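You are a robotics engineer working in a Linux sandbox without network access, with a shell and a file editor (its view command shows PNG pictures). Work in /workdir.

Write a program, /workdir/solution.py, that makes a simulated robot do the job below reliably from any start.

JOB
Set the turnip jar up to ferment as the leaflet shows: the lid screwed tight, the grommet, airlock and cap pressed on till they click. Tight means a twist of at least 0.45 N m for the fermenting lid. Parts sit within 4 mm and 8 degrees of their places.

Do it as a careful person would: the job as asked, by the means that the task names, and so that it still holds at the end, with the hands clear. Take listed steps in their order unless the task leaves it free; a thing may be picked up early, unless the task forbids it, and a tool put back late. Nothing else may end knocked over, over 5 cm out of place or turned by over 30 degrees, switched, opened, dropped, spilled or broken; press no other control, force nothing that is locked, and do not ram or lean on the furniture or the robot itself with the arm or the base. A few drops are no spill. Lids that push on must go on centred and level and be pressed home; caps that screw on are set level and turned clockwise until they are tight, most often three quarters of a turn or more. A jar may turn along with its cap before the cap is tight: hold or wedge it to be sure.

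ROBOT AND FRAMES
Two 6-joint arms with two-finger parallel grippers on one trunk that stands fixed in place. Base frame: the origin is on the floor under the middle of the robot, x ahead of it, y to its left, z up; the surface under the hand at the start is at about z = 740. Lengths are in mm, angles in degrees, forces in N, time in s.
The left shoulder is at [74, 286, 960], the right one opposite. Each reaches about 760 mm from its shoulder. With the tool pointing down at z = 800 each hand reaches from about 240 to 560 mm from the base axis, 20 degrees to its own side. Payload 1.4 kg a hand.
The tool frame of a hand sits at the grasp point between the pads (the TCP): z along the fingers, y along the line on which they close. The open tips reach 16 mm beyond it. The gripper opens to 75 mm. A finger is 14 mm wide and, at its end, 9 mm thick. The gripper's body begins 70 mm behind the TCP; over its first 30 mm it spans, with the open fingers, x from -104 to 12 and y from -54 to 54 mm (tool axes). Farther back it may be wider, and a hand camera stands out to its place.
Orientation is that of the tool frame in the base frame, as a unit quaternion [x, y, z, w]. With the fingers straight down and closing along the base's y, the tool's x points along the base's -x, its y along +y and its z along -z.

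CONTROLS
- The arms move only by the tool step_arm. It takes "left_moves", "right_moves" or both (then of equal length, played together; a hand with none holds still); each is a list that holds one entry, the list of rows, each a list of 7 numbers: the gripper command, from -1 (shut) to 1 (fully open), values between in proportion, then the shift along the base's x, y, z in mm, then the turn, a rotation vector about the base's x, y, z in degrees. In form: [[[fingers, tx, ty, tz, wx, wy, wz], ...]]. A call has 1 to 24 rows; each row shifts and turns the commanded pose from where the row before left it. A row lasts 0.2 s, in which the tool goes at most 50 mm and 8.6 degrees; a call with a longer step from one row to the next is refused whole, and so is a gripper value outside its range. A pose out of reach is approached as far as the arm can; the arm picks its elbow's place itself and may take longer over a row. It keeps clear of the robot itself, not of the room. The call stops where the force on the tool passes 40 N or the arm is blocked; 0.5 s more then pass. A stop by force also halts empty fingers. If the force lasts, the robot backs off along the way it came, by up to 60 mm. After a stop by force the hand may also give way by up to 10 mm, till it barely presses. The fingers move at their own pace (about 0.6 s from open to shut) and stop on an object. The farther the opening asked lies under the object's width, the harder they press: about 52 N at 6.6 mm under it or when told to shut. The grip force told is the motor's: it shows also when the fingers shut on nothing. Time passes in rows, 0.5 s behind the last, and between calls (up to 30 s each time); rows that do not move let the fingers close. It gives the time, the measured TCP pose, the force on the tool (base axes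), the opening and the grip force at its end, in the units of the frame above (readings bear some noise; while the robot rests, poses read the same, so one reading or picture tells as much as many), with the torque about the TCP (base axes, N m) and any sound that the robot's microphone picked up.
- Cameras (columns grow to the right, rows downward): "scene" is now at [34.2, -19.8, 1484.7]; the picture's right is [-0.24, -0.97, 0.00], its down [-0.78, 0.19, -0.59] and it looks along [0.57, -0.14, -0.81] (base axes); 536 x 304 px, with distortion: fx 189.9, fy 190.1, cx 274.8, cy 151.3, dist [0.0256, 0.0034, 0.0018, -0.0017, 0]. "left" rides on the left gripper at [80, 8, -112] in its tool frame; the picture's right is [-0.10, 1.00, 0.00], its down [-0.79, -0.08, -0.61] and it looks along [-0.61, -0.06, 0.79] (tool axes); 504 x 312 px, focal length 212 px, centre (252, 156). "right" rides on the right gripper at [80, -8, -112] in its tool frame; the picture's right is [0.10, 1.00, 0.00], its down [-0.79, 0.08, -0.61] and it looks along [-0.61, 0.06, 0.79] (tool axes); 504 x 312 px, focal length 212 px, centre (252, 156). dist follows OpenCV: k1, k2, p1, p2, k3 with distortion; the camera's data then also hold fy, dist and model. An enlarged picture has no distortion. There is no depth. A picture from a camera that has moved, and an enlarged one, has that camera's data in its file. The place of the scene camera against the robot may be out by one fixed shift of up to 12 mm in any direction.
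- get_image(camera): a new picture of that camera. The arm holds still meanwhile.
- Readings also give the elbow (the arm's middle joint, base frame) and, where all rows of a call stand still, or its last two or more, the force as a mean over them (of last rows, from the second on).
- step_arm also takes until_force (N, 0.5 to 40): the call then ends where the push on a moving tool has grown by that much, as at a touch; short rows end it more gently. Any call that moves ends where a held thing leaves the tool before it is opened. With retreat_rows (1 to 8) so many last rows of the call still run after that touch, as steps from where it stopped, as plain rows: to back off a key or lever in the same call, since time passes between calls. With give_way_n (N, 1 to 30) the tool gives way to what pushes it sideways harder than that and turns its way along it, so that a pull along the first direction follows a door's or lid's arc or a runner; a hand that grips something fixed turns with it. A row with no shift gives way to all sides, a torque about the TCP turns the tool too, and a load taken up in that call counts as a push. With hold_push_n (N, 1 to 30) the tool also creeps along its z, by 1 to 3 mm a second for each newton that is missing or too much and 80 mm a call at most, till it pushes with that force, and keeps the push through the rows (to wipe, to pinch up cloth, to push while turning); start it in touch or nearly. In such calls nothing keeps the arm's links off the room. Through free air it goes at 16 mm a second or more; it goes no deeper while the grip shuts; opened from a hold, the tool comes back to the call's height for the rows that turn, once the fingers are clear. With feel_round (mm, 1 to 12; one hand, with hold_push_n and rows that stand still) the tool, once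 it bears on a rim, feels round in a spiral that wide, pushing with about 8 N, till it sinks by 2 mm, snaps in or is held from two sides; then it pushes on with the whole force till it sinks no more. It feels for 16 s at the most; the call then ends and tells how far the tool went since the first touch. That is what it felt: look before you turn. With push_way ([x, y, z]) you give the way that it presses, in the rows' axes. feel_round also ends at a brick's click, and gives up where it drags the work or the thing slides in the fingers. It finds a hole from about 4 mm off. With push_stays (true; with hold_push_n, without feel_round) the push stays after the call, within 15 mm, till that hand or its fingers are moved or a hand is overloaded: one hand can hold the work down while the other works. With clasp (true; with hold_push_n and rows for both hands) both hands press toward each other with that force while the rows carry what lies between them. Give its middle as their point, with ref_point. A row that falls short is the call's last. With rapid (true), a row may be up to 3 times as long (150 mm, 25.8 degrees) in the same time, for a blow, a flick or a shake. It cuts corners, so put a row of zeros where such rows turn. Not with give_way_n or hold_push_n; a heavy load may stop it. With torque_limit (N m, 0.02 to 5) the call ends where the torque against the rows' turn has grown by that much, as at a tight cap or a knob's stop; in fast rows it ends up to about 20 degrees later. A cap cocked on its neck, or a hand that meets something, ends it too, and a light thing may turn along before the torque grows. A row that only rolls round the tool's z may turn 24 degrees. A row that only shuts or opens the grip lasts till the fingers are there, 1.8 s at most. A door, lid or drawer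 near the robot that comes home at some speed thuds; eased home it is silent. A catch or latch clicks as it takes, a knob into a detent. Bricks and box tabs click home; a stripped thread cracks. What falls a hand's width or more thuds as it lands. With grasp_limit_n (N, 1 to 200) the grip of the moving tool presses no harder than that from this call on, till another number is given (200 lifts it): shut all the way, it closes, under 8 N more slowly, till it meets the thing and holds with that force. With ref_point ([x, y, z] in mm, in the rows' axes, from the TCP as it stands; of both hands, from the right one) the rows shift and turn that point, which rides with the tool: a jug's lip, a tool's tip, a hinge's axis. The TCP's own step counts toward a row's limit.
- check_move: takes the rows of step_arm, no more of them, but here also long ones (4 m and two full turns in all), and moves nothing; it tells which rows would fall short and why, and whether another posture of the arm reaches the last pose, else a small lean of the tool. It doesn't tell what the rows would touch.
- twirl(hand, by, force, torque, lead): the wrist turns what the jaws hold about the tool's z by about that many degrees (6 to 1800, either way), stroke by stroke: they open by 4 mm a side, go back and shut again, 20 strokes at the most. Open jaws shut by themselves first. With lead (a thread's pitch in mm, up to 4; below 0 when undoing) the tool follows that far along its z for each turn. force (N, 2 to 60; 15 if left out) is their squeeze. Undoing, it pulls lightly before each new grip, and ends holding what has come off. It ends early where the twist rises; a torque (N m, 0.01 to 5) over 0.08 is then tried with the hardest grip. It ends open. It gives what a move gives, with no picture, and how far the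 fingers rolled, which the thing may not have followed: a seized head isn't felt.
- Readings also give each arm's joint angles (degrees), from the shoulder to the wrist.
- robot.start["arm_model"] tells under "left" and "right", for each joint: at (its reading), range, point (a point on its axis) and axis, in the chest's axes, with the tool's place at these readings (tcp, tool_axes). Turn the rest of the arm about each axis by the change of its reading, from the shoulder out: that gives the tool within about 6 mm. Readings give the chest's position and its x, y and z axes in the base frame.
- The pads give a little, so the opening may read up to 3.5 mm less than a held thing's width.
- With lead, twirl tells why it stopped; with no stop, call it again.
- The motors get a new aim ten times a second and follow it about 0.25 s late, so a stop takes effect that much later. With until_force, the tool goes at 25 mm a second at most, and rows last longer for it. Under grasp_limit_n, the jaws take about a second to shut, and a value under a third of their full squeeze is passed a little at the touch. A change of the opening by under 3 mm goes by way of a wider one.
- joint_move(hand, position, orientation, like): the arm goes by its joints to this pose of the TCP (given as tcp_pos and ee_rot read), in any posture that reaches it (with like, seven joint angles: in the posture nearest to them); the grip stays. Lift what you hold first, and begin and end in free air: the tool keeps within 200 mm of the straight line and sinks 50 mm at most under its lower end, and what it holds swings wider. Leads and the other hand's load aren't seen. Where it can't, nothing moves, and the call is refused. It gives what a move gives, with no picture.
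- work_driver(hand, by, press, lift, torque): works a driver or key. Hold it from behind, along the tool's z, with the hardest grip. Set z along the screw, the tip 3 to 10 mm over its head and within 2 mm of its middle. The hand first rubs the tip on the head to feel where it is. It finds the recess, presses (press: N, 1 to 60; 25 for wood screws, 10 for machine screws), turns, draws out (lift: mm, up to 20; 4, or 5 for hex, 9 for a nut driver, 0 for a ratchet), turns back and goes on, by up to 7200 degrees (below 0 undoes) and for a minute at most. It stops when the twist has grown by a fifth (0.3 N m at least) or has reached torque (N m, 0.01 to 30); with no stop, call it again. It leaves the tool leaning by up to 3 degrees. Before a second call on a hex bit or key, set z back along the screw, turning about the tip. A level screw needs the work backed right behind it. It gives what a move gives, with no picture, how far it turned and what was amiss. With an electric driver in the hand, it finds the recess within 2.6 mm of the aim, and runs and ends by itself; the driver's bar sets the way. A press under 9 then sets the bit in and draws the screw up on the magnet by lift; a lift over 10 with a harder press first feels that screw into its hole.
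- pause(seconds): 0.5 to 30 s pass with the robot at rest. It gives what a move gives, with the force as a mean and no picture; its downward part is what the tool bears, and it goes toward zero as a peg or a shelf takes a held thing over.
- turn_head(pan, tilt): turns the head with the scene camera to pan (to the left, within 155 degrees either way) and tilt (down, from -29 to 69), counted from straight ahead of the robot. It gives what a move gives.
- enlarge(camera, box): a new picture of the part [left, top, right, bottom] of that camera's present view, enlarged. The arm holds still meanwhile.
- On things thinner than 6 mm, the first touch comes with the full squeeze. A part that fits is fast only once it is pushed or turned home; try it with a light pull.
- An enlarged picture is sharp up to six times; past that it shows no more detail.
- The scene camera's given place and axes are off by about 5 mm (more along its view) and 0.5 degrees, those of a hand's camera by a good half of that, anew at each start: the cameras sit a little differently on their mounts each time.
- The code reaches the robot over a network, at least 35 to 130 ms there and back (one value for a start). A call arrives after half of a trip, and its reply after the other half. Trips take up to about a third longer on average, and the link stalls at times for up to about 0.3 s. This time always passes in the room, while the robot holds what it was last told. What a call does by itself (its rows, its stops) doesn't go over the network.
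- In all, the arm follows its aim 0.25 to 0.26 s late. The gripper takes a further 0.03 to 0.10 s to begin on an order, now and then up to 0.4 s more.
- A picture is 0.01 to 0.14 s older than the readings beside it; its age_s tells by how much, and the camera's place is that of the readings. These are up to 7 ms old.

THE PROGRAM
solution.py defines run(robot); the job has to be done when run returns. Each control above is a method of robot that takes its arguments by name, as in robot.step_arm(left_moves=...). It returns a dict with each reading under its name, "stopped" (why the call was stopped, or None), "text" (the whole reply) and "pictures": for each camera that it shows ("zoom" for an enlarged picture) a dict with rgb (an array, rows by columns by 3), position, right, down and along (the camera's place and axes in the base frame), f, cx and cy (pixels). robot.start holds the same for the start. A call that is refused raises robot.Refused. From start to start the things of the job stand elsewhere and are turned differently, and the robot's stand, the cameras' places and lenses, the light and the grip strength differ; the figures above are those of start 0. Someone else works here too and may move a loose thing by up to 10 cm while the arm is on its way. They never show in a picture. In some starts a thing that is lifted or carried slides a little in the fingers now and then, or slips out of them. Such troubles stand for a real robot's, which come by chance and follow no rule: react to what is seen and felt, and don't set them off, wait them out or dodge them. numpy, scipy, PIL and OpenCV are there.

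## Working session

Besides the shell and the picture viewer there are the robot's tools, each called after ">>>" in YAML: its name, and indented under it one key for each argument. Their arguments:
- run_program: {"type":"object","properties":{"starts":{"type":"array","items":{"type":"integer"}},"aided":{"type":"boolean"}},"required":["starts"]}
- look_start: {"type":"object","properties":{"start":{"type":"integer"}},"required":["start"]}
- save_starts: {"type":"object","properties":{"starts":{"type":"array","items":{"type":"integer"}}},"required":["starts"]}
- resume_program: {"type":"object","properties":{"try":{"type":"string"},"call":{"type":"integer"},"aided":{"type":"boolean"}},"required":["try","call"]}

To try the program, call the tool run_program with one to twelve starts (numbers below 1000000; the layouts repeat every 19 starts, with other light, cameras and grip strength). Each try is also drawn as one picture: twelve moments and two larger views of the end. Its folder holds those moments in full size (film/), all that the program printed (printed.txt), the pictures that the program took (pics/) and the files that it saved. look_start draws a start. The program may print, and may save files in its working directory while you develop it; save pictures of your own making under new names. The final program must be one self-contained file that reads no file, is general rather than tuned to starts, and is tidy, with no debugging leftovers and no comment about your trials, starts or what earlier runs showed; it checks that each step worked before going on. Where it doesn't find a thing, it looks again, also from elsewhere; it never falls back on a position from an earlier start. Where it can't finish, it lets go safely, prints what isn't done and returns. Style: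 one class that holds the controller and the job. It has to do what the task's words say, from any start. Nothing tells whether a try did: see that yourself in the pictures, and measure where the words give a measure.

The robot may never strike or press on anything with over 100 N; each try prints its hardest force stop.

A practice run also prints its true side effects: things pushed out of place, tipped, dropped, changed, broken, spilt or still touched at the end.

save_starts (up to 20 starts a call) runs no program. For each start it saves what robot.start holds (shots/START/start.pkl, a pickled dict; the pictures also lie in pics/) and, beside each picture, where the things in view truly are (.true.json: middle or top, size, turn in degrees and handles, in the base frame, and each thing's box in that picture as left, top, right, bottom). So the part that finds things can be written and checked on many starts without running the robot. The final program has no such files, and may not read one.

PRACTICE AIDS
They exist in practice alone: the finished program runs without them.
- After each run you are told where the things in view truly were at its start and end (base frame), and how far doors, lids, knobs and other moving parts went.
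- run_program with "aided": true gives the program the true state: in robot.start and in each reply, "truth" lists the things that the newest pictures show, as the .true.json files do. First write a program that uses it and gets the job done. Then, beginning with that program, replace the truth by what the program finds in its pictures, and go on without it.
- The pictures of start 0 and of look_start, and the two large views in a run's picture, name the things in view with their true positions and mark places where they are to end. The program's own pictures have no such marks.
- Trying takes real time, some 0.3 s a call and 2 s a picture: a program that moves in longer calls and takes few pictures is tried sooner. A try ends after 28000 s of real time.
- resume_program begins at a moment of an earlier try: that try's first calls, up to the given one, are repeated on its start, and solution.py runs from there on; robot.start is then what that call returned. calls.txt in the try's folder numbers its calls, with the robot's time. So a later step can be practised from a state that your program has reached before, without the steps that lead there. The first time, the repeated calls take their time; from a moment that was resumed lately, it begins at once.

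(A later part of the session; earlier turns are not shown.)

```bash
cd /workdir && sed -n 1,340p src/50_job.py
```

```text
# ---------------------------------------------------------------- the controller and the job

class Fermenter:
    """Sets the turnip jar up to ferment. A step that goes wrong raises RuntimeError and is tried again."""

    def __init__(self, robot):
        self.robot, self.now = robot, dict(robot.start)
        self.arms = {hand: Data(aim=self.joints(hand), gap=75.0, friction=FRICTION, load=None, parked=True)
                     for hand in SIDES}
        self.cameras = {name: Data(error=NO_ERROR, shift=np.zeros(3), colour=None, lens=None,
                                   home=self.joints(name) if name in SIDES else None) for name in (*SIDES, 'scene')}
        self.sightings, self.things, self.fitted, self.boards, self.missed = [], [], [], [], []
        self.jar = self.handle = self.leaflet = self.edge = self.rack = None
        self.calibrated, self.centred, self.tight = [], False, False
        self.to_run_down, self.snaps, self.clicks, self.tried = THREAD, 0, 0, []

    # ------------------------------------------------------------ readings and motion

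    def call(self, control, **arguments):
        reply = getattr(self.robot, control)(**arguments)
        self.now.update(reply)
        heard = str(reply.get('heard') or '')
        self.snaps += heard.count('snap') + heard.count('click')
        self.clicks += heard.count('snap') + heard.count('click') - heard.count('pop')
        return reply

    def reading(self, hand):
        return np.array(self.now[hand + '_tcp_pos']), Rotation.from_quat(self.now[hand + '_ee_rot']).as_matrix()

    def joints(self, hand):
        """The joint angles, reckoned from the tool's reading, which is finer than their own."""
        read = np.array(self.now[hand + '_joint angles'])[[0, 1, 3, 4, 5, 6]]
        reckoned = inverse(hand, *self.reading(hand))
        return reckoned if abs(reckoned - read).max() < 1 else read

    def tool(self, hand):
        """Where the tool truly is."""
        return forward(hand, self.joints(hand), self.cameras[hand].error)

    def gap(self, hand):
        return self.now[hand + '_finger_gap']

    def solve(self, hand, at, axes):
        joints = inverse(hand, at, axes, self.cameras[hand].error)
        if not ((joints > JOINT_LOW + 1) & (joints < JOINT_HIGH - 1)).all():
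            raise RuntimeError(f'the {hand} arm does not reach there')
        return joints

    def play(self, hand, path, gaps=None, bearing=False):
        """Tell an arm these joint angles, one to a row. It may be stopped only if it is meant to bear on something."""
        arm, rows = self.arms[hand], []
        places = forward(hand, np.vstack([arm.aim, path]))
        shifts = np.diff(places.at, axis=0)
        turns = turn_of(places.axes[1:] @ np.swapaxes(places.axes[:-1], 1, 2))
        for shift, turned, gap in zip(shifts, turns, [arm.gap] * len(path) if gaps is None else gaps):
            count = int(max(norm(shift) / 49, norm(turned) / 8.4)) + 1
            rows += [[float(x) for x in (gap / 37.5 - 1, *shift / count, *turned / count)]] * count
            arm.gap = gap
        for first in range(0, len(rows), 24):
            stopped = self.call('step_arm', **{hand + '_moves': [rows[first:first + 24]]})['stopped']
            if stopped:
                arm.aim = self.joints(hand)
                if bearing and 'blocked' in stopped:
                    return
                raise RuntimeError(f'the {hand} arm stopped: {stopped}')
        arm.aim = np.array(path[-1])

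    def sweep(self, hand, corners, pace=1.0):
        """Move through these postures, starting and ending softly."""
        corners = np.vstack([self.arms[hand].aim, corners])
        steps = np.diff(corners, axis=0)
        ways = np.linalg.norm(np.diff(forward(hand, corners).at, axis=0), axis=1)
        rows = np.maximum.reduce([ways / 28, abs(steps).max(1) / 5, abs(steps[:, 1:4].sum(1)) / 5]) / pace + 1e-3
        marks = np.append(0, np.cumsum(rows))
        count = int(np.ceil(marks[-1])) + 2
        speeds = np.minimum(np.minimum(np.arange(count), np.arange(count)[::-1]) + 1, 3)
        times = np.cumsum(speeds) / speeds.sum() * marks[-1]
        self.play(hand, np.array([np.interp(times, marks, joint) for joint in corners.T]).T)

    def friction(self, hand, joints):
        """Half the band (degrees) in which each joint sticks; it is wider the farther the arm reaches."""
        reach = np.hypot(*(forward(hand, joints).at[:2] - [60, 300 * SIDES[hand]]))
        return self.arms[hand].friction * (1 + np.array([0, 0.0016, 0.0006, 0.0006, 0, 0]) * (reach - 480))

    def tremble(self, hand, path, fading=8, strength=1.3):
        """A path with a tremor on it that keeps the joints from sticking, and that fades out at its end."""
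        path = np.vstack([path, np.repeat(path[-1:], fading + 1, axis=0)])
        sizes = np.concatenate([np.full(len(path) - fading - 1, strength), np.linspace(strength, 0.7, fading), [0]])
        wave = np.where((np.arange(len(path)) + 1) // 2 % 2, -1.0, 1.0) * sizes
        return path + np.outer(wave, SHAKE * self.friction(hand, path[-1]))

    def line(self, hand, at, axes, step):
        """Postures along the straight line from the tool's aim to a pose."""
        here = forward(hand, self.arms[hand].aim, self.cameras[hand].error)
        turned = turn_of(axes @ here.axes.T)
        count = int(max(norm(at - here.at), 3 * norm(turned)) / step) + 1
        shares = np.arange(1, count + 1) / count
        return self.solve(hand, here.at + np.outer(shares, at - here.at),
                          np.array([turn(share * turned) @ here.axes for share in shares]))

    def ease(self, hand, at, axes, step=3.5, within=np.inf, free=True):
        """Bring the tool to a pose exactly. In free air the aim is then tied to where the arm came to rest."""
        for _ in range(3):
            self.play(hand, self.tremble(hand, self.line(hand, at, axes, step)))
            if free:
                self.arms[hand].aim = self.joints(hand)
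            if norm((self.tool(hand).at - at) * [1, 1, 0.5]) < within:
                break

    def relax(self, hand):
        """Stop pushing, without pulling: aim the arm at where it is."""
        self.play(hand, np.linspace(self.arms[hand].aim, self.joints(hand), 4)[1:], bearing=True)

    def shift(self, hand, by, pace=1.0):
        """Move the tool straight, by as much of this shift as the arm can."""
        here = forward(hand, self.arms[hand].aim, self.cameras[hand].error)
        path = inverse(hand, here.at + np.outer(np.arange(1, 9) / 8, by), here.axes, self.cameras[hand].error)
        reached = ((path > JOINT_LOW + 1) & (path < JOINT_HIGH - 1)).all(1) & (path[:, 2] > 18)
        if reached[0]:
            self.sweep(hand, path[np.cumprod(reached) > 0], pace)

    def open(self, hand, gap):
        arm = self.arms[hand]
        if abs(arm.gap - min(gap, 75)) > 0.5:
            self.play(hand, [arm.aim] * 3, [min(gap, 75)] * 3)
        arm.load = None

    def shut(self, hand, width):
        """Close the fingers gently on something of this width, then with their whole force."""
        arm = self.arms[hand]
        gaps = [*np.arange(arm.gap - 6, max(width - 4, 1), -6), 0, 0, 0]
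        self.play(hand, [arm.aim] * len(gaps), gaps)
        if not width - 5 < self.gap(hand) < width + 3:
            raise RuntimeError(f"the fingers shut to {self.gap(hand)} mm, not on {width:.0f}")

    # ------------------------------------------------------------ keeping clear

    def ground(self, points):
        """Height of the table, a board or the gasket's rack under these points."""
        height = np.full(np.shape(points)[:-1], TABLE)
        for board in self.boards:
            height[(abs((points - board.at) @ board.axes)[..., :2] < [130, 120]).all(-1)] = TABLE + BOARD
        if self.rack is not None:
            height[np.linalg.norm((points - self.rack)[..., :2], axis=-1) < 47] = TABLE + 2 * BOARD
        return height

    def furniture(self):
        """All that stands still: the robot's stand, the table, the boards and the leaflet."""
        found = [block((0, 0, 565), (165, 700, 300)), block((500, -760, 900), (700, 130, 600))]
        found.append(block(((self.edge or 200) + 500, 0, TABLE - 50), (500, 900, 50)))
        found += [block(board.at, (130, 120, BOARD), board.axes) for board in self.boards]
        if self.boards:
            grey = self.boards[1]
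            found += [block(grey.at + grey.axes @ [*spot, BOARD], size) for spot, *size in PEGS]
        if self.rack is not None:
            found.append(block([*self.rack[:2], TABLE + BOARD], (47, BOARD)))
        if self.leaflet is not None:
            sheet = self.leaflet.axes @ about(1, LEAFLET_LEAN)
            found.append(block(self.leaflet.at + sheet @ [25, 0, 150], (30, 215, 160), sheet))
        return found

    def obstacles(self, hand, *but):
        """What an arm must keep clear of, but for these things."""
        found = self.furniture() + [block((100, -440 * SIDES[hand], 1200), (240, 195, 340))]
        if not self.arms[OTHER[hand]].parked:
            found += arm_blocks(self.tool(OTHER[hand]))
        for thing in self.things + self.fitted[3:] + [self.jar]:
            if thing is not None and all(thing is not other for other in but):
                found += blocks_of(thing.name, thing)
        if self.handle is not None and all(other != 'handle' for other in but if isinstance(other, str)):
            found.append(handle_block(self.jar, self.handle))
        return found

    def room(self, hand, postures):
        """For each posture, the least room around the arm and what it holds."""
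        arm = self.arms[hand]
        balls = hand_balls(max(arm.gap, self.gap(hand)))
        if arm.load:
            rings = ring_points(arm.load.name, arm.load)[::2]
            balls = np.vstack([balls, np.column_stack([rings, np.ones(len(rings))])])
        return clearances(forward(hand, postures, self.cameras[hand].error), balls, self.obstacles(hand)).min(1)

    def travel(self, hand, goal):
        """Go to a posture by the shortest way that keeps well clear of everything."""
        error, start, loaded = self.cameras[hand].error, self.arms[hand].aim, self.arms[hand].load is not None
        ends = forward(hand, np.array([start, goal]), error)
        if abs(goal - start).max() < 0.5:
            return

        def detours(k):
            inward = -unit((ends.at[k] - [60, 300 * SIDES[hand], 0]) * [1, 1, 0])
            ways = [up * UP + back * inward for up in (40, 90, 150, 220) for back in (0, 60, 130)]
            postures = inverse(hand, ends.at[k] + ways, ends.axes[k], error)
            return [[]] + [[posture] for posture in postures[np.isfinite(strain(postures))]]

        def shortfall(route):
            postures = np.vstack([np.linspace(a, b, int(abs(b - a).max() / 1.5) + 2) for a, b in zip(route, route[1:])])
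            room, at = self.room(hand, postures), forward(hand, postures, error).at
            near_ends = [room[k] - 1 + 0.2 * np.linalg.norm(at - at[k], axis=1) for k in (0, -1)]
            return (np.minimum(np.minimum(*near_ends), 24) - room).max()

        def length(route):
            beyond_table = np.maximum(self.edge + 60 - forward(hand, route).at[1:-1, 0], 0).sum() if loaded else 0
            return np.linalg.norm(np.diff(route, axis=0) * [1, 1, 0.7, 0.5, 0.4, 0.3], axis=1).sum() + beyond_table

        high = [[], *([inverse(hand, [60, 300 * SIDES[hand], 1080] + 330 * level(heading), tool(heading, 35))]
                      for heading in SIDES[hand] * np.array([-45, -15, 15]))]
        routes = [np.array([start, *a, *b, *c, goal]) for a, b, c in itertools.product(detours(0), high, detours(1))]
        routes.sort(key=length)
        tried = []
        for route in routes[:30] + routes[30::4]:
            tried.append((shortfall(route), route))
            if tried[-1][0] <= 0:
                break
        lack, route = min(tried, key=lambda pair: pair[0])
        if lack > 10:
            raise RuntimeError(f'no clear way for the {hand} arm')
        self.arms[hand].parked = False
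        self.sweep(hand, route[1:], 0.8 if loaded else 1.1)

    def park(self, hand):
        side = SIDES[hand]
        self.travel(hand, inverse(hand, np.array([290, 375 * side, 1100]), tool(12 * side, 35)))
        self.arms[hand].parked = True

    # ------------------------------------------------------------ looking

    def base_of(self, name):
        camera = self.cameras[name]
        return camera_base(name, camera, self.joints(name) if name in SIDES else None, camera.error)

    def snap(self, name, points=None):
        """A picture, enlarged around these points if any, with its camera given in the frame that it rides on."""
        camera = self.cameras[name]
        if points is None:
            picture = dict(self.call('get_image', camera=name)['pictures'][name])
        else:
            base, size = self.base_of(name), camera.lens.size
            pixels = project(camera.lens, (points - base.at) @ base.axes).clip(0, size)
            half = size * np.clip((np.ptp(pixels, axis=0) / size).max(), 1 / 6, 1) / 2
            middle = np.clip((pixels.min(0) + pixels.max(0)) / 2, half, size - half)
            box = [float(x) for x in (*(middle - half), *(middle + half))]
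            picture = dict(self.call('enlarge', camera=name, box=box)['pictures']['zoom'])
        if camera.home is None:
            camera.home = np.array(picture['position'], float)
        at, axes = self.reading(name) if name in SIDES else (camera.home, np.eye(3))
        picture['position'] = (picture['position'] - at) @ axes + camera.shift
        for key in ('right', 'down', 'along'):
            picture[key] = picture[key] @ axes
        if points is None:
            camera.colour = table_colour_in(picture['rgb']) if camera.colour is None else camera.colour
            camera.lens = lens_of(picture)
        return picture

    def look(self, name, points=None):
        """A view of the room, with the fingers masked."""
        view, base = make_view(self.snap(name, points), self.cameras[name].colour), self.base_of(name)
        if name in SIDES:
            hide_hand(view, self.gap(name))
        view.eye, view.axes = base.at + base.axes @ view.eye, view.axes @ base.axes.T
        return view

    def shows(self, name, points):
        """The share of these points that lie in a camera's field, clear of its fingers."""
        lens, base = self.cameras[name].lens, self.base_of(name)
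        lens = Data(**vars(lens), hidden=np.zeros(lens.size[::-1], np.float32))
        hide_hand(lens, self.gap(name))
        return in_sight(lens, project(lens, (points - base.at) @ base.axes)).mean()

    def others(self, but=None):
        """Names and poses of what may hide a thing."""
        found = [(thing.name, thing) for thing in self.things + self.fitted if thing is not but]
        if self.jar is not None and but is not self.jar:
            found.append(stacked(['jar', 'turnips'], self.jar)[1])
        for hand, arm in self.arms.items():
            if arm.load and arm.load is not but:
                found.append((arm.load.name, self.load_pose(hand)))
        return found

    def new_thing(self, name, seen):
        """A thing at rest, with the height that its middle should have and the doubt about that."""
        tilt, height = min(rest_poses(name), key=lambda rest: abs(rest[0] - angle(seen.axis, UP)))
        rim = ring_points(name, seen, 5.0)
        under = self.ground(rim[rim[:, 2] < rim[:, 2].min() + 0.3 * height + 2])
        flat = np.ptp(under) < 1 and abs(tilt - angle(seen.axis, UP)) < 9
        thing = Data(name=name, at=seen.at, axis=seen.axis, height=under.mean() + height, doubt=0.7 if flat else 5.0,
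                     upright=flat and tilt == 0, sure=name != 'bell')
        if name == 'jar':
            thing.height, thing.doubt, thing.upright = TABLE + height, 0.7, True
        elif on_jar(seen):
            thing.height, thing.doubt, thing.upright = seen.at[2], 20.0, False
        return thing

    def note(self, name, view, seen, thing):
        """Keep a sighting, to tell the camera's error from."""
        base, far = self.base_of(name), norm(seen.at - view.eye)
        across = 0.5 + 0.0015 * far if name in SIDES else 1.5
        along = far * (0.006 + 0.2 / SHAPES[thing.name].radius * far / 200 if name in SIDES else 0.2)
        lean = np.hypot(np.sqrt(np.trace(seen.spread[3:, 3:])), np.radians(0.6))
        self.sightings.append(Data(
            camera=name, joints=self.joints(name) if name in SIDES else np.zeros(6), thing=thing,
            at=(seen.at - base.at) @ base.axes, axis=seen.axis @ base.axes,
            weights=frame(seen.at - view.eye).T / np.array([[across], [across], [along]]),
            upright=(name in SIDES and thing.upright) / lean))

    def overview(self, areas):
        """The table from above, with the arms out of the way, from pictures of these areas (x, y and half sizes)."""
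        for hand in SIDES:
            self.park(hand)
        base, pictures = self.base_of('scene'), []
        for x, y, deep, wide in areas:
            corners = np.array([(x + a, y + b, TABLE) for a in (-deep, deep) for b in (-wide, wide)])
            picture = self.snap('scene', corners)
            picture['position'] = base.at + picture['position']
            pictures.append(dict(picture, **{key: base.axes @ picture[key] for key in ('right', 'down', 'along')}))
        return top_view(pictures, self.cameras['scene'].colour)

    def survey(self):
        """Look over the table with the scene camera, and bring the map of it up to date."""
        top = self.overview([(x, y, 150, 200) for x in (560, 310) for y in (0, 370, -370)]
                            + [(790, y, 130, 330) for y in (290, -290)])
        self.leaflet, self.edge = find_leaflet(top), table_edge(top)
        self.boards = [find_board(top, white) for white in (True, False)]
        self.rack = self.boards[0].at + self.boards[0].axes @ [55, -55, 0]
        self.survey_jar(top, allowed_ground(top, self.leaflet, self.edge))
        allowed = self.open_ground(top)
        for name in PARTS:
            self.survey_parts(name, top, allowed)

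    def glance(self):
        """Survey the table anew if anything on it has been moved."""
        top = self.overview([(480, y, 230, 290) for y in (270, -270)])
        if not all(self.in_place(thing, top) for thing in self.things + [self.jar]):
            self.survey()

    def in_place(self, thing, top):
        """Tells whether the view from above shows a thing where it was, or could not show it there for the jar."""
        if thing is self.jar:
```

```bash
cd /workdir && sed -n 341,671p src/50_job.py
```

```text
            seen = fit(['jar', 'turnips'], thing, top, self.others(thing), 6.0, 1.0, (6.0, 6.0, 4.0))
            return seen.score > 0.4 and norm((seen.at - thing.at)[:2]) < 12
        seen = fit(thing.name, thing, top, self.others(thing), 5.0, 5.0, 5.0)
        sight = thing.at + np.linspace(0, 0.4, 20)[:, None] * (top.eye - thing.at)
        stack = [each for part in [self.jar, *self.fitted[4:]] for each in blocks_of(part.name, part)]
        hidden = distance_to(stack, sight).min() < 3
        return hidden or seen.evidence > 0.07 and norm(seen.at - thing.at) < 9

    def open_ground(self, view):
        """Mask of where a picture may show loose parts."""
        allowed = allowed_ground(view, self.leaflet, self.edge)
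        for name, at in stacked(['jar', 'turnips'], self.jar)[1:] + [(part.name, part) for part in self.fitted]:
            fill(view, allowed, ring_points(name, at, 2.0), 0.0)
        return allowed

    def survey_jar(self, top, allowed):
        """Find the jar: where it was, if it is still there, or else by the colour of the turnips."""
        if self.jar is not None and self.in_place(self.jar, top):
            heading, plain = find_handle(top, self.jar)
            self.handle = heading if plain > 0.02 else self.handle
            return
        found = [find_jar(top, pose(spot + (SEATS['jar'] - SEATS['turnips']) * UP), 30.0, height=12.0)
                 for spot in patches('turnips', top, allowed)[:4]]
        seen = max(found, key=lambda each: each.evidence, default=None)
        if seen is None or seen.score < 0.45:
            raise RuntimeError('the jar is not to be seen')
        self.handle = find_handle(top, seen)[0]
        seen.at = on_plane(top, project(top, seen.at), TABLE + SEATS['jar'])
        self.jar = self.jar or seen
        self.move_jar((seen.at - self.jar.at) * [1, 1, 0])
        self.note('scene', top, seen, self.jar)

    def move_jar(self, by):
        for part in self.fitted:
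            part.at = part.at + by
        self.jar = self.new_thing('jar', pose(self.jar.at + by))

    def survey_parts(self, name, top, allowed):
        """Find the loose parts of one kind. One that is not seen is taken to be hidden where it was."""
        known = [thing for thing in self.things if thing.name == name]
        wanted = ORDER[len(self.fitted):].count(name)
        still = [thing for thing in known if self.in_place(thing, top)]
        if len(still) < wanted:
            for seen in find_part(name, top, allowed, self.ground, [stacked(['jar', 'turnips'], self.jar)[1]]):
                refuted = sum(norm(seen.at - at) < 12 for at in self.missed) > 1
                if len(still) < wanted and not refuted and all(norm(seen.at - thing.at) > 20 for thing in still):
                    still.append(self.new_thing(name, seen))
                    self.note('scene', top, seen, still[-1])
        still += [thing for thing in known if all(norm(thing.at - other.at) > 20 for other in still)]
        self.things = [thing for thing in self.things if thing.name != name] + still[:wanted]

    def missing(self):
        """The kinds of which fewer loose parts are known than are still to be fitted."""
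        known = [thing.name for thing in self.things]
        return [name for name in PARTS if known.count(name) < ORDER[len(self.fitted):].count(name)]

    def vantage(self, point, dislike, distances=(150.0, 200.0, 260.0)):
        """Take a hand to where its camera sees a point, along a line of sight that is little disliked."""
        grid = np.meshgrid(np.arange(-110, 111, 10.0), np.arange(-10, 51, 10.0), distances, (0.1, 0.45))
        heading, tilt, far, up = (each.ravel() for each in grid)
        axes, options = tool(heading, tilt), []
        for hand in SIDES:
            lens = self.cameras[hand].lens
            sight = (axes @ unit(lens.axes[2] - up[:, None] * lens.axes[1])[..., None])[..., 0]
            eye = point - far[:, None] * sight
            postures = inverse(hand, eye - axes @ lens.eye, axes, self.cameras[hand].error)
            cost = strain(postures) + dislike(sight) + far / 100 + self.arms[hand].parked
            if norm((point - self.jar.at)[:2]) > 55:
                line = point + np.linspace(0, 1, 12)[:, None, None] * (eye - point)
                cost += 8 * ramp(distance_to(blocks_of('jar', self.jar), line).min(0), 15, -5)
            reached = np.isfinite(cost)
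            if reached.any():
                cost = cost[reached] + 20 * ramp(self.room(hand, postures[reached]), 25, 10)
                options.append((cost.min(), hand, postures[reached][cost.argmin()]))
        cost, hand, posture = min(options, key=lambda option: option[0], default=(np.inf, None, None))
        if cost > 20:
            raise RuntimeError('no hand can look there')
        self.park(OTHER[hand])
        self.travel(hand, posture)
        return hand

    def seek(self, names):
        """Look for missing parts of these kinds with the hand cameras: behind the jar first, then all over the table."""
        behind = self.jar.at + 105 * unit((self.jar.at - self.cameras['scene'].home) * [1, 1, 0])
        spots = [(*behind[:2], side, 90) for side in (-1, 1)]
        spots += [(x, y, 0, 130) for y in (-110, 110, -320, 320, -500, 500) for x in (self.edge + 110, 590)]
        for x, y, side, reach in spots:
            wanted, spot = [name for name in self.missing() if name in names], np.array([x, y, TABLE + 15])
            if not wanted:
                return
            try:
                hand = self.vantage(spot, lambda sight: 6 * (1 + sight[:, 2]) + 2 * side * sight[:, 1], (230.0, 290.0))
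            except RuntimeError:
                continue
            view = self.look(hand, np.array([spot + reach * level(heading) for heading in range(0, 360, 45)]))
            allowed = self.open_ground(view)
            for name in wanted:
                for seen in find_part(name, view, allowed, self.ground, self.others()):
                    apart = all(norm(seen.at - thing.at) > 20 for thing in self.things)
                    if name in self.missing() and seen.score > 0.6 and apart:
                        self.things.append(self.new_thing(name, seen))

    def calibrate(self, hand):
        """Learn the arm's friction, where its camera sits, and how far it is from its readings."""
        side, camera, arm = SIDES[hand], self.cameras[hand], self.arms[hand]
        bands = []
        for k, (at, heading, tilt) in enumerate((((400, 320, 980), 0, 15), ((450, 170, 1010), -35, 40))):
            posture = inverse(hand, np.array(at) * [1, side, 1], tool(side * heading, tilt))
            self.travel(hand, posture)
            if k == 0:
                self.find_mount(hand)
            rests = []
            for way in (1, -1):
                self.play(hand, posture + np.outer([1.5, 3, 3.5, 2.7, 1.8, 0.9, 0], way * SHAKE))
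                rests.append(self.joints(hand))
            bands.append((rests[0] - rests[1]) * SHAKE / 2 / self.friction(hand, posture))
            self.sight_things(hand, 45.0 if k == 0 else 15.0)
        arm.friction = FRICTION * np.clip((sum(bands) + 1) / 3, 0.7, 1.4)
        self.calibrated.append(hand)

    def find_mount(self, hand):
        camera, views, gaps = self.cameras[hand], [], []
        self.snap(hand)
        for gap in (0, 75):
            self.open(hand, gap)
            here = self.tool(hand)
            corners = np.array([(0, y, z) for y in (-55, 55) for z in (25, -40)])
            views.append(make_view(self.snap(hand, here.at + corners @ here.axes.T), camera.colour))
            gaps.append(self.gap(hand))
        shift, agreeing = camera_shift(views, gaps)
        if agreeing > 50:
            camera.shift = camera.shift + shift
        self.snap(hand)

    def sight_things(self, hand, reach):
        """Look at the things that are in view, the plainest first, and adjust the cameras by each."""
        plain = ['gasket', 'follower', 'cap', 'weight', 'jar', 'lid', 'cup', 'grommet', 'bell']
        for thing in sorted(self.things + [self.jar], key=lambda thing: plain.index(thing.name)):
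            if norm(thing.at - self.tool(hand).at) > 450 or self.shows(hand, ring_points(thing.name, thing)) < 0.85:
                continue
            view = self.look(hand, around(thing.name, thing, reach + 8))
            if thing is self.jar:
                seen = find_jar(view, thing, reach, 0.15 * reach, 30.0)
            else:
                guess = search(thing.name, thing, view, reach + 5)[0]
                seen = fit(thing.name, guess, view, self.others(thing), 0.1 * reach + 4, 12.0, 30.0)
            if seen.score > 0.62 and seen.seen > 0.6:
                self.note(hand, view, seen, thing)
                adjust(self.cameras, self.sightings)
                reach = max(0.6 * reach, 12.0)

    def inspect(self, hand, thing, anew=True):
        """A close look at a loose part. Returns it as it truly lies."""
        name, others = thing.name, self.others(thing)
        view = self.look(hand, around(name, thing, 18.0 if anew else 6.0))
        guesses = [search(name, thing, view, 20.0)[0] if anew else thing]
        if anew:
            guesses += resting_guesses(name, view.eye, guesses[0].at, float(self.ground(thing.at)))
        seen = best_fit(name, guesses, view, others, 5.0 if anew else 3.0, 6.0)
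        seen = fit(name, seen, view, others, 1.5, 10.0, 10.0)
        if seen.score < 0.55 or seen.seen < 0.3:
            self.forget(thing)
            self.missed.append(thing.at)
            raise RuntimeError(f'the {name} is not where it was seen')
        sure = thing.sure and abs(seen.axis @ thing.axis) > 0.8 and norm(seen.at - thing.at) < 15
        if name == 'bell':
            closed_end = thing.axis if sure else closed_end_of(seen, view)
            if closed_end is not None:
                seen.axis, sure = seen.axis * np.sign(seen.axis @ closed_end), True
        if norm(seen.at - thing.at) > 8 or angle(seen.axis, thing.axis) > 25:
            self.forget(thing)
            thing = self.new_thing(name, seen)
            self.things.append(thing)
        if anew:
            self.note(hand, view, seen, thing)
            adjust(self.cameras, self.sightings)
            base, last = self.base_of(hand), self.sightings[-1]
            seen = pose(base.at + base.axes @ last.at, base.axes @ last.axis)
        thing.at, thing.axis, thing.sure = seen.at, seen.axis, sure or name != 'bell'
        if thing.doubt < 1 and abs(thing.at[2] - thing.height) < 4:
            sight = thing.at - view.eye
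            thing.at = thing.at + 0.6 * sight * (thing.height - thing.at[2]) / min(sight[2], -60)
        if thing.upright and angle(thing.axis, UP) < 4:
            thing.axis = UP
        return thing

    def forget(self, thing):
        self.things = [other for other in self.things if other is not thing]

    def load_pose(self, hand):
        here, load = self.tool(hand), self.arms[hand].load
        return pose(here.at + here.axes @ load.at, here.axes @ load.axis)

    def check_load(self, hand):
        """See how the part now sits in the fingers."""
        load, here, guess = self.arms[hand].load, self.tool(hand), self.load_pose(hand)
        if self.gap(hand) < load.hold.width - 6:
            raise RuntimeError(f'the {load.name} has slipped out')
        view, others = self.look(hand, around(load.name, guess, 8.0)), self.others(load)
        play = here.axes @ np.diag(np.square([4.0, 0.7, 4.0])) @ here.axes.T
        seen = fit(load.name, guess, view, others, 3.0, 8.0, play)
        if seen.score < 0.7:
            pad = here.at + here.axes @ PAD
            for pivot in (turn(degrees * here.axes[:, 1]) for degrees in (0, -15, 15, -35, 35)):
                start = pose(pad + pivot @ (guess.at - pad), pivot @ guess.axis)
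                start.at += here.axes @ ((search(load.name, start, view, 10.0)[0].at - start.at) @ here.axes * [1, 0, 1])
                other = fit(load.name, start, view, others, 4.0, 10.0, play)
                seen = other if other.evidence > seen.evidence + 0.06 else seen
        if seen.score < 0.55:
            raise RuntimeError(f'the {load.name} is not to be seen in the fingers')
        load.at, load.axis = (seen.at - here.at) @ here.axes, seen.axis @ here.axes

    # ------------------------------------------------------------ planning grips

    def grips(self, name, at, but=None, fitting=False):
        """Cost of each way to hold a part at a pose (by hand, hold and tilt), and the best heading for it."""
        part, ways = PARTS[name], holds(name)
        costs = np.full((2, len(ways), len(TILTS), len(HEADINGS)), np.inf)
        tilts, headings = np.meshgrid(TILTS, HEADINGS, indexing='ij')
        for (h, hand), (k, hold) in itertools.product(enumerate(SIDES), enumerate(ways)):
            error = self.cameras[hand].error
            place, axes = grip_on(at, hold, headings, tilts)
            usable = (axes[..., 2, 2] < (0.05 if fitting else -0.25)) & (abs(axes[..., 2, 1]) < 0.4)
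            usable &= (abs(tilts) == 90) | (hold.roll == 0)
            place, axes = place[usable], axes[usable]
            if not len(place):
                continue
            rise = part.meet + 14 - part.stop if fitting else rise_over(name, at, hold) + 8
            postures = inverse(hand, place, axes, error)
            cost = (strain(postures) + strain(inverse(hand, place + rise * UP, axes, error))) / 2
            cost += 8 * axes[:, 2, 1] ** 2 + 3 * (fitting and hold.level != ways[0].level) + (hold.roll != 0)
            for tried in self.tried:
                if tried.hand == hand and norm(tried.at - at.at) < 15:
                    cost += 3 * ramp(degrees_apart(axes, tried.axes), 40, 10)
            reached = np.isfinite(cost)
            if reached.any():
                cost[reached] += self.crowding(hand, postures[reached], min(hold.width + 16, 75), but, on_jar(at))
            costs[h, k][usable] = cost
        if fitting:
            costs += ((((TILTS - 30) / 25) ** 2).clip(0, 4) + 8 * ((TILTS > part.tilt) | (TILTS < -10)))[:, None]
        return Data(cost=costs.min(-1), heading=HEADINGS[costs.argmin(-1)], all=costs)

    def crowding(self, hand, postures, gap, but, at_jar):
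        """The cost of how little room the hand has in these grips. Its tips may just touch the ground."""
        place, balls = forward(hand, postures, self.cameras[hand].error), hand_balls(gap)
        room = clearances(place, balls, self.obstacles(hand, but))
        if at_jar:
            return lack_of(room[:, 16:].min(1))
        tips = place.at[:, None] + balls[:4, :3] @ np.swapaxes(place.axes, 1, 2)
        nearby = self.ground(tips[:, :, None] + [12 * level(heading) for heading in range(0, 360, 60)])
        at_edge = (nearby > tips[..., 2:] - 1).any(1).mean(1)
        room[:, :4] = 2 * room[:, :4] + 13
        return lack_of(room.min(1)) + 8 * at_edge

    def free_spots(self, name, but):
        """Some flat, open places at which a part can be put down."""
        radius = max(SHAPES[name].radius, SHAPES[name].height / 2)
        grid = np.array([(x, y, 0) for x in np.arange(self.edge + radius + 22, 600, 12.0) for y in range(-420, 421, 12)])
        heights = self.ground(grid[:, None] + [(radius + 16) * level(heading) for heading in range(0, 360, 30)])
        grid[:, 2] = heights.max(1)
        raised = [each for each in self.obstacles('left', but) if len(each.half) == 2 or each.half[0] < 100]
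        room = distance_to(raised, grid + 10 * UP) - radius
        good = (np.ptp(heights, axis=1) < 1) & (room > 18)
        grid, room = grid[good], room[good]
        wishes = [(self.edge + 50, 0), (self.edge + 50, 170), (self.edge + 50, -170), (420, 290), (420, -290), (460, 0)]
        best = {int(np.argmin(np.linalg.norm(grid[:, :2] - wish, axis=1) + 3 * np.maximum(60 - room, 0))) for wish in wishes}
        return [grid[k] for k in sorted(best)]

    def stopovers(self, name, but):
        """Ways to put a part down so as to grip it anew: the pose to let go in, and the costs of both grips."""
        found, lean = [], PARTS[name].lean
        for spot, (tilt, height) in itertools.product(self.free_spots(name, but), rest_poses(name)):
            lying = 0 < tilt < 180
            for heading in range(0, 360, 45) if lying else [0]:
                rest = pose(spot + height * UP, about(2, heading) @ about(1, tilt) @ UP)
                again = self.grips(name, rest, but)
                risk = 6.0 if (name, tilt == 0) in (('cup', True), ('cap', False)) else 1.0 * (tilt > 0)
                found.append(Data(at=rest, put=again, again=again, risk=risk))
                if lying:
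                    leans = [(heading, tilt + 22)] * (name == 'grommet')
                else:
                    leans = [(way, lean) for way in range(0, 360, 90) if tilt == 0 and lean]
                for way, leaning in leans:
                    loose = pose(spot, about(2, way) @ about(1, leaning) @ UP)
                    loose.at[2] += spot[2] - ring_points(name, loose)[:, 2].min()
                    found.append(Data(at=loose, put=self.grips(name, loose, but), again=again, risk=risk + 2))
        return found

    def choose(self, name, costs, but=None, regrip=False):
        """Of the grips that have these costs, the best for taking a part to the jar, by way of stopovers if need be."""
        seat = self.seat(name)
        seat.at = seat.at + PARTS[name].stop * UP
        there = self.grips(name, seat, but, fitting=True)
        onward, stopovers = [there.cost], []
        if regrip or (costs + there.cost).min() > 6.5:
            stopovers = self.stopovers(name, but)
            for _ in range(3):
                least = np.min(onward, axis=0)
                onward = [there.cost] + [7 + stop.risk + stop.put.cost + (stop.again.cost + least).min()
                                         for stop in stopovers]
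        total = costs + np.array(onward)
        total[0] += 50 * regrip
        if not np.isfinite(total.min()):
            raise RuntimeError(f'no way to bring the {name} to the jar')
        goal, *grip = np.unravel_index(total.argmin(), total.shape)
        grip, stop = tuple(grip), stopovers[goal - 1] if goal else Data(at=seat, put=there)
        hold, tilt = holds(name)[grip[1]], TILTS[grip[2]]
        return Data(grip=grip, hand=list(SIDES)[grip[0]], hold=hold, tilt=tilt, stopover=stop.at if goal else None,
                    cost=total.min(), axes_there=grip_on(stop.at, hold, stop.put.heading[grip], tilt)[1])

    def plan(self, thing, near=None):
        """How to grip a loose part; a hand that is near it already is preferred as it stands."""
        costs = self.grips(thing.name, thing, thing).all
        for k, hold in enumerate(holds(thing.name) if near else ()):
            apart = degrees_apart(grip_on(thing, hold, *np.meshgrid(HEADINGS, TILTS))[1], self.tool(near).axes)
            costs[list(SIDES).index(near), k] += np.minimum(apart / 40, 1.0) ** 2 - 1.5
        plan = self.choose(thing.name, costs.min(-1), thing)
        plan.axes = grip_on(thing, plan.hold, HEADINGS[costs[plan.grip].argmin()], plan.tilt)[1]
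        return plan

    def plan_onward(self, hand):
        """Where to take the part that a hand holds. It is gripped anew if it sits badly or has failed to go on."""
        load, ways = self.arms[hand].load, holds(self.arms[hand].load.name)
        misses = [norm((tool_at(load, hold, np.eye(3)))) + 99 * (hold.roll != load.hold.roll) for hold in ways]
        k = int(np.argmin(misses))
        axis = (tool(0, TILTS) @ about(2, ways[k].roll))[:, 2]
        off = np.degrees(np.arccos(np.clip(axis @ load.axis, -1, 1)))
        costs = np.full((2, len(ways), len(TILTS)), np.inf)
        costs[list(SIDES).index(hand), k] = np.where(off < off.min() + 6, off / 3, np.inf)
        off_centre = norm(np.cross(PAD - load.at, load.axis)) > 5.5 and load.name == 'weight'
        return self.choose(load.name, costs, regrip=off_centre or load.tries > 1)
```

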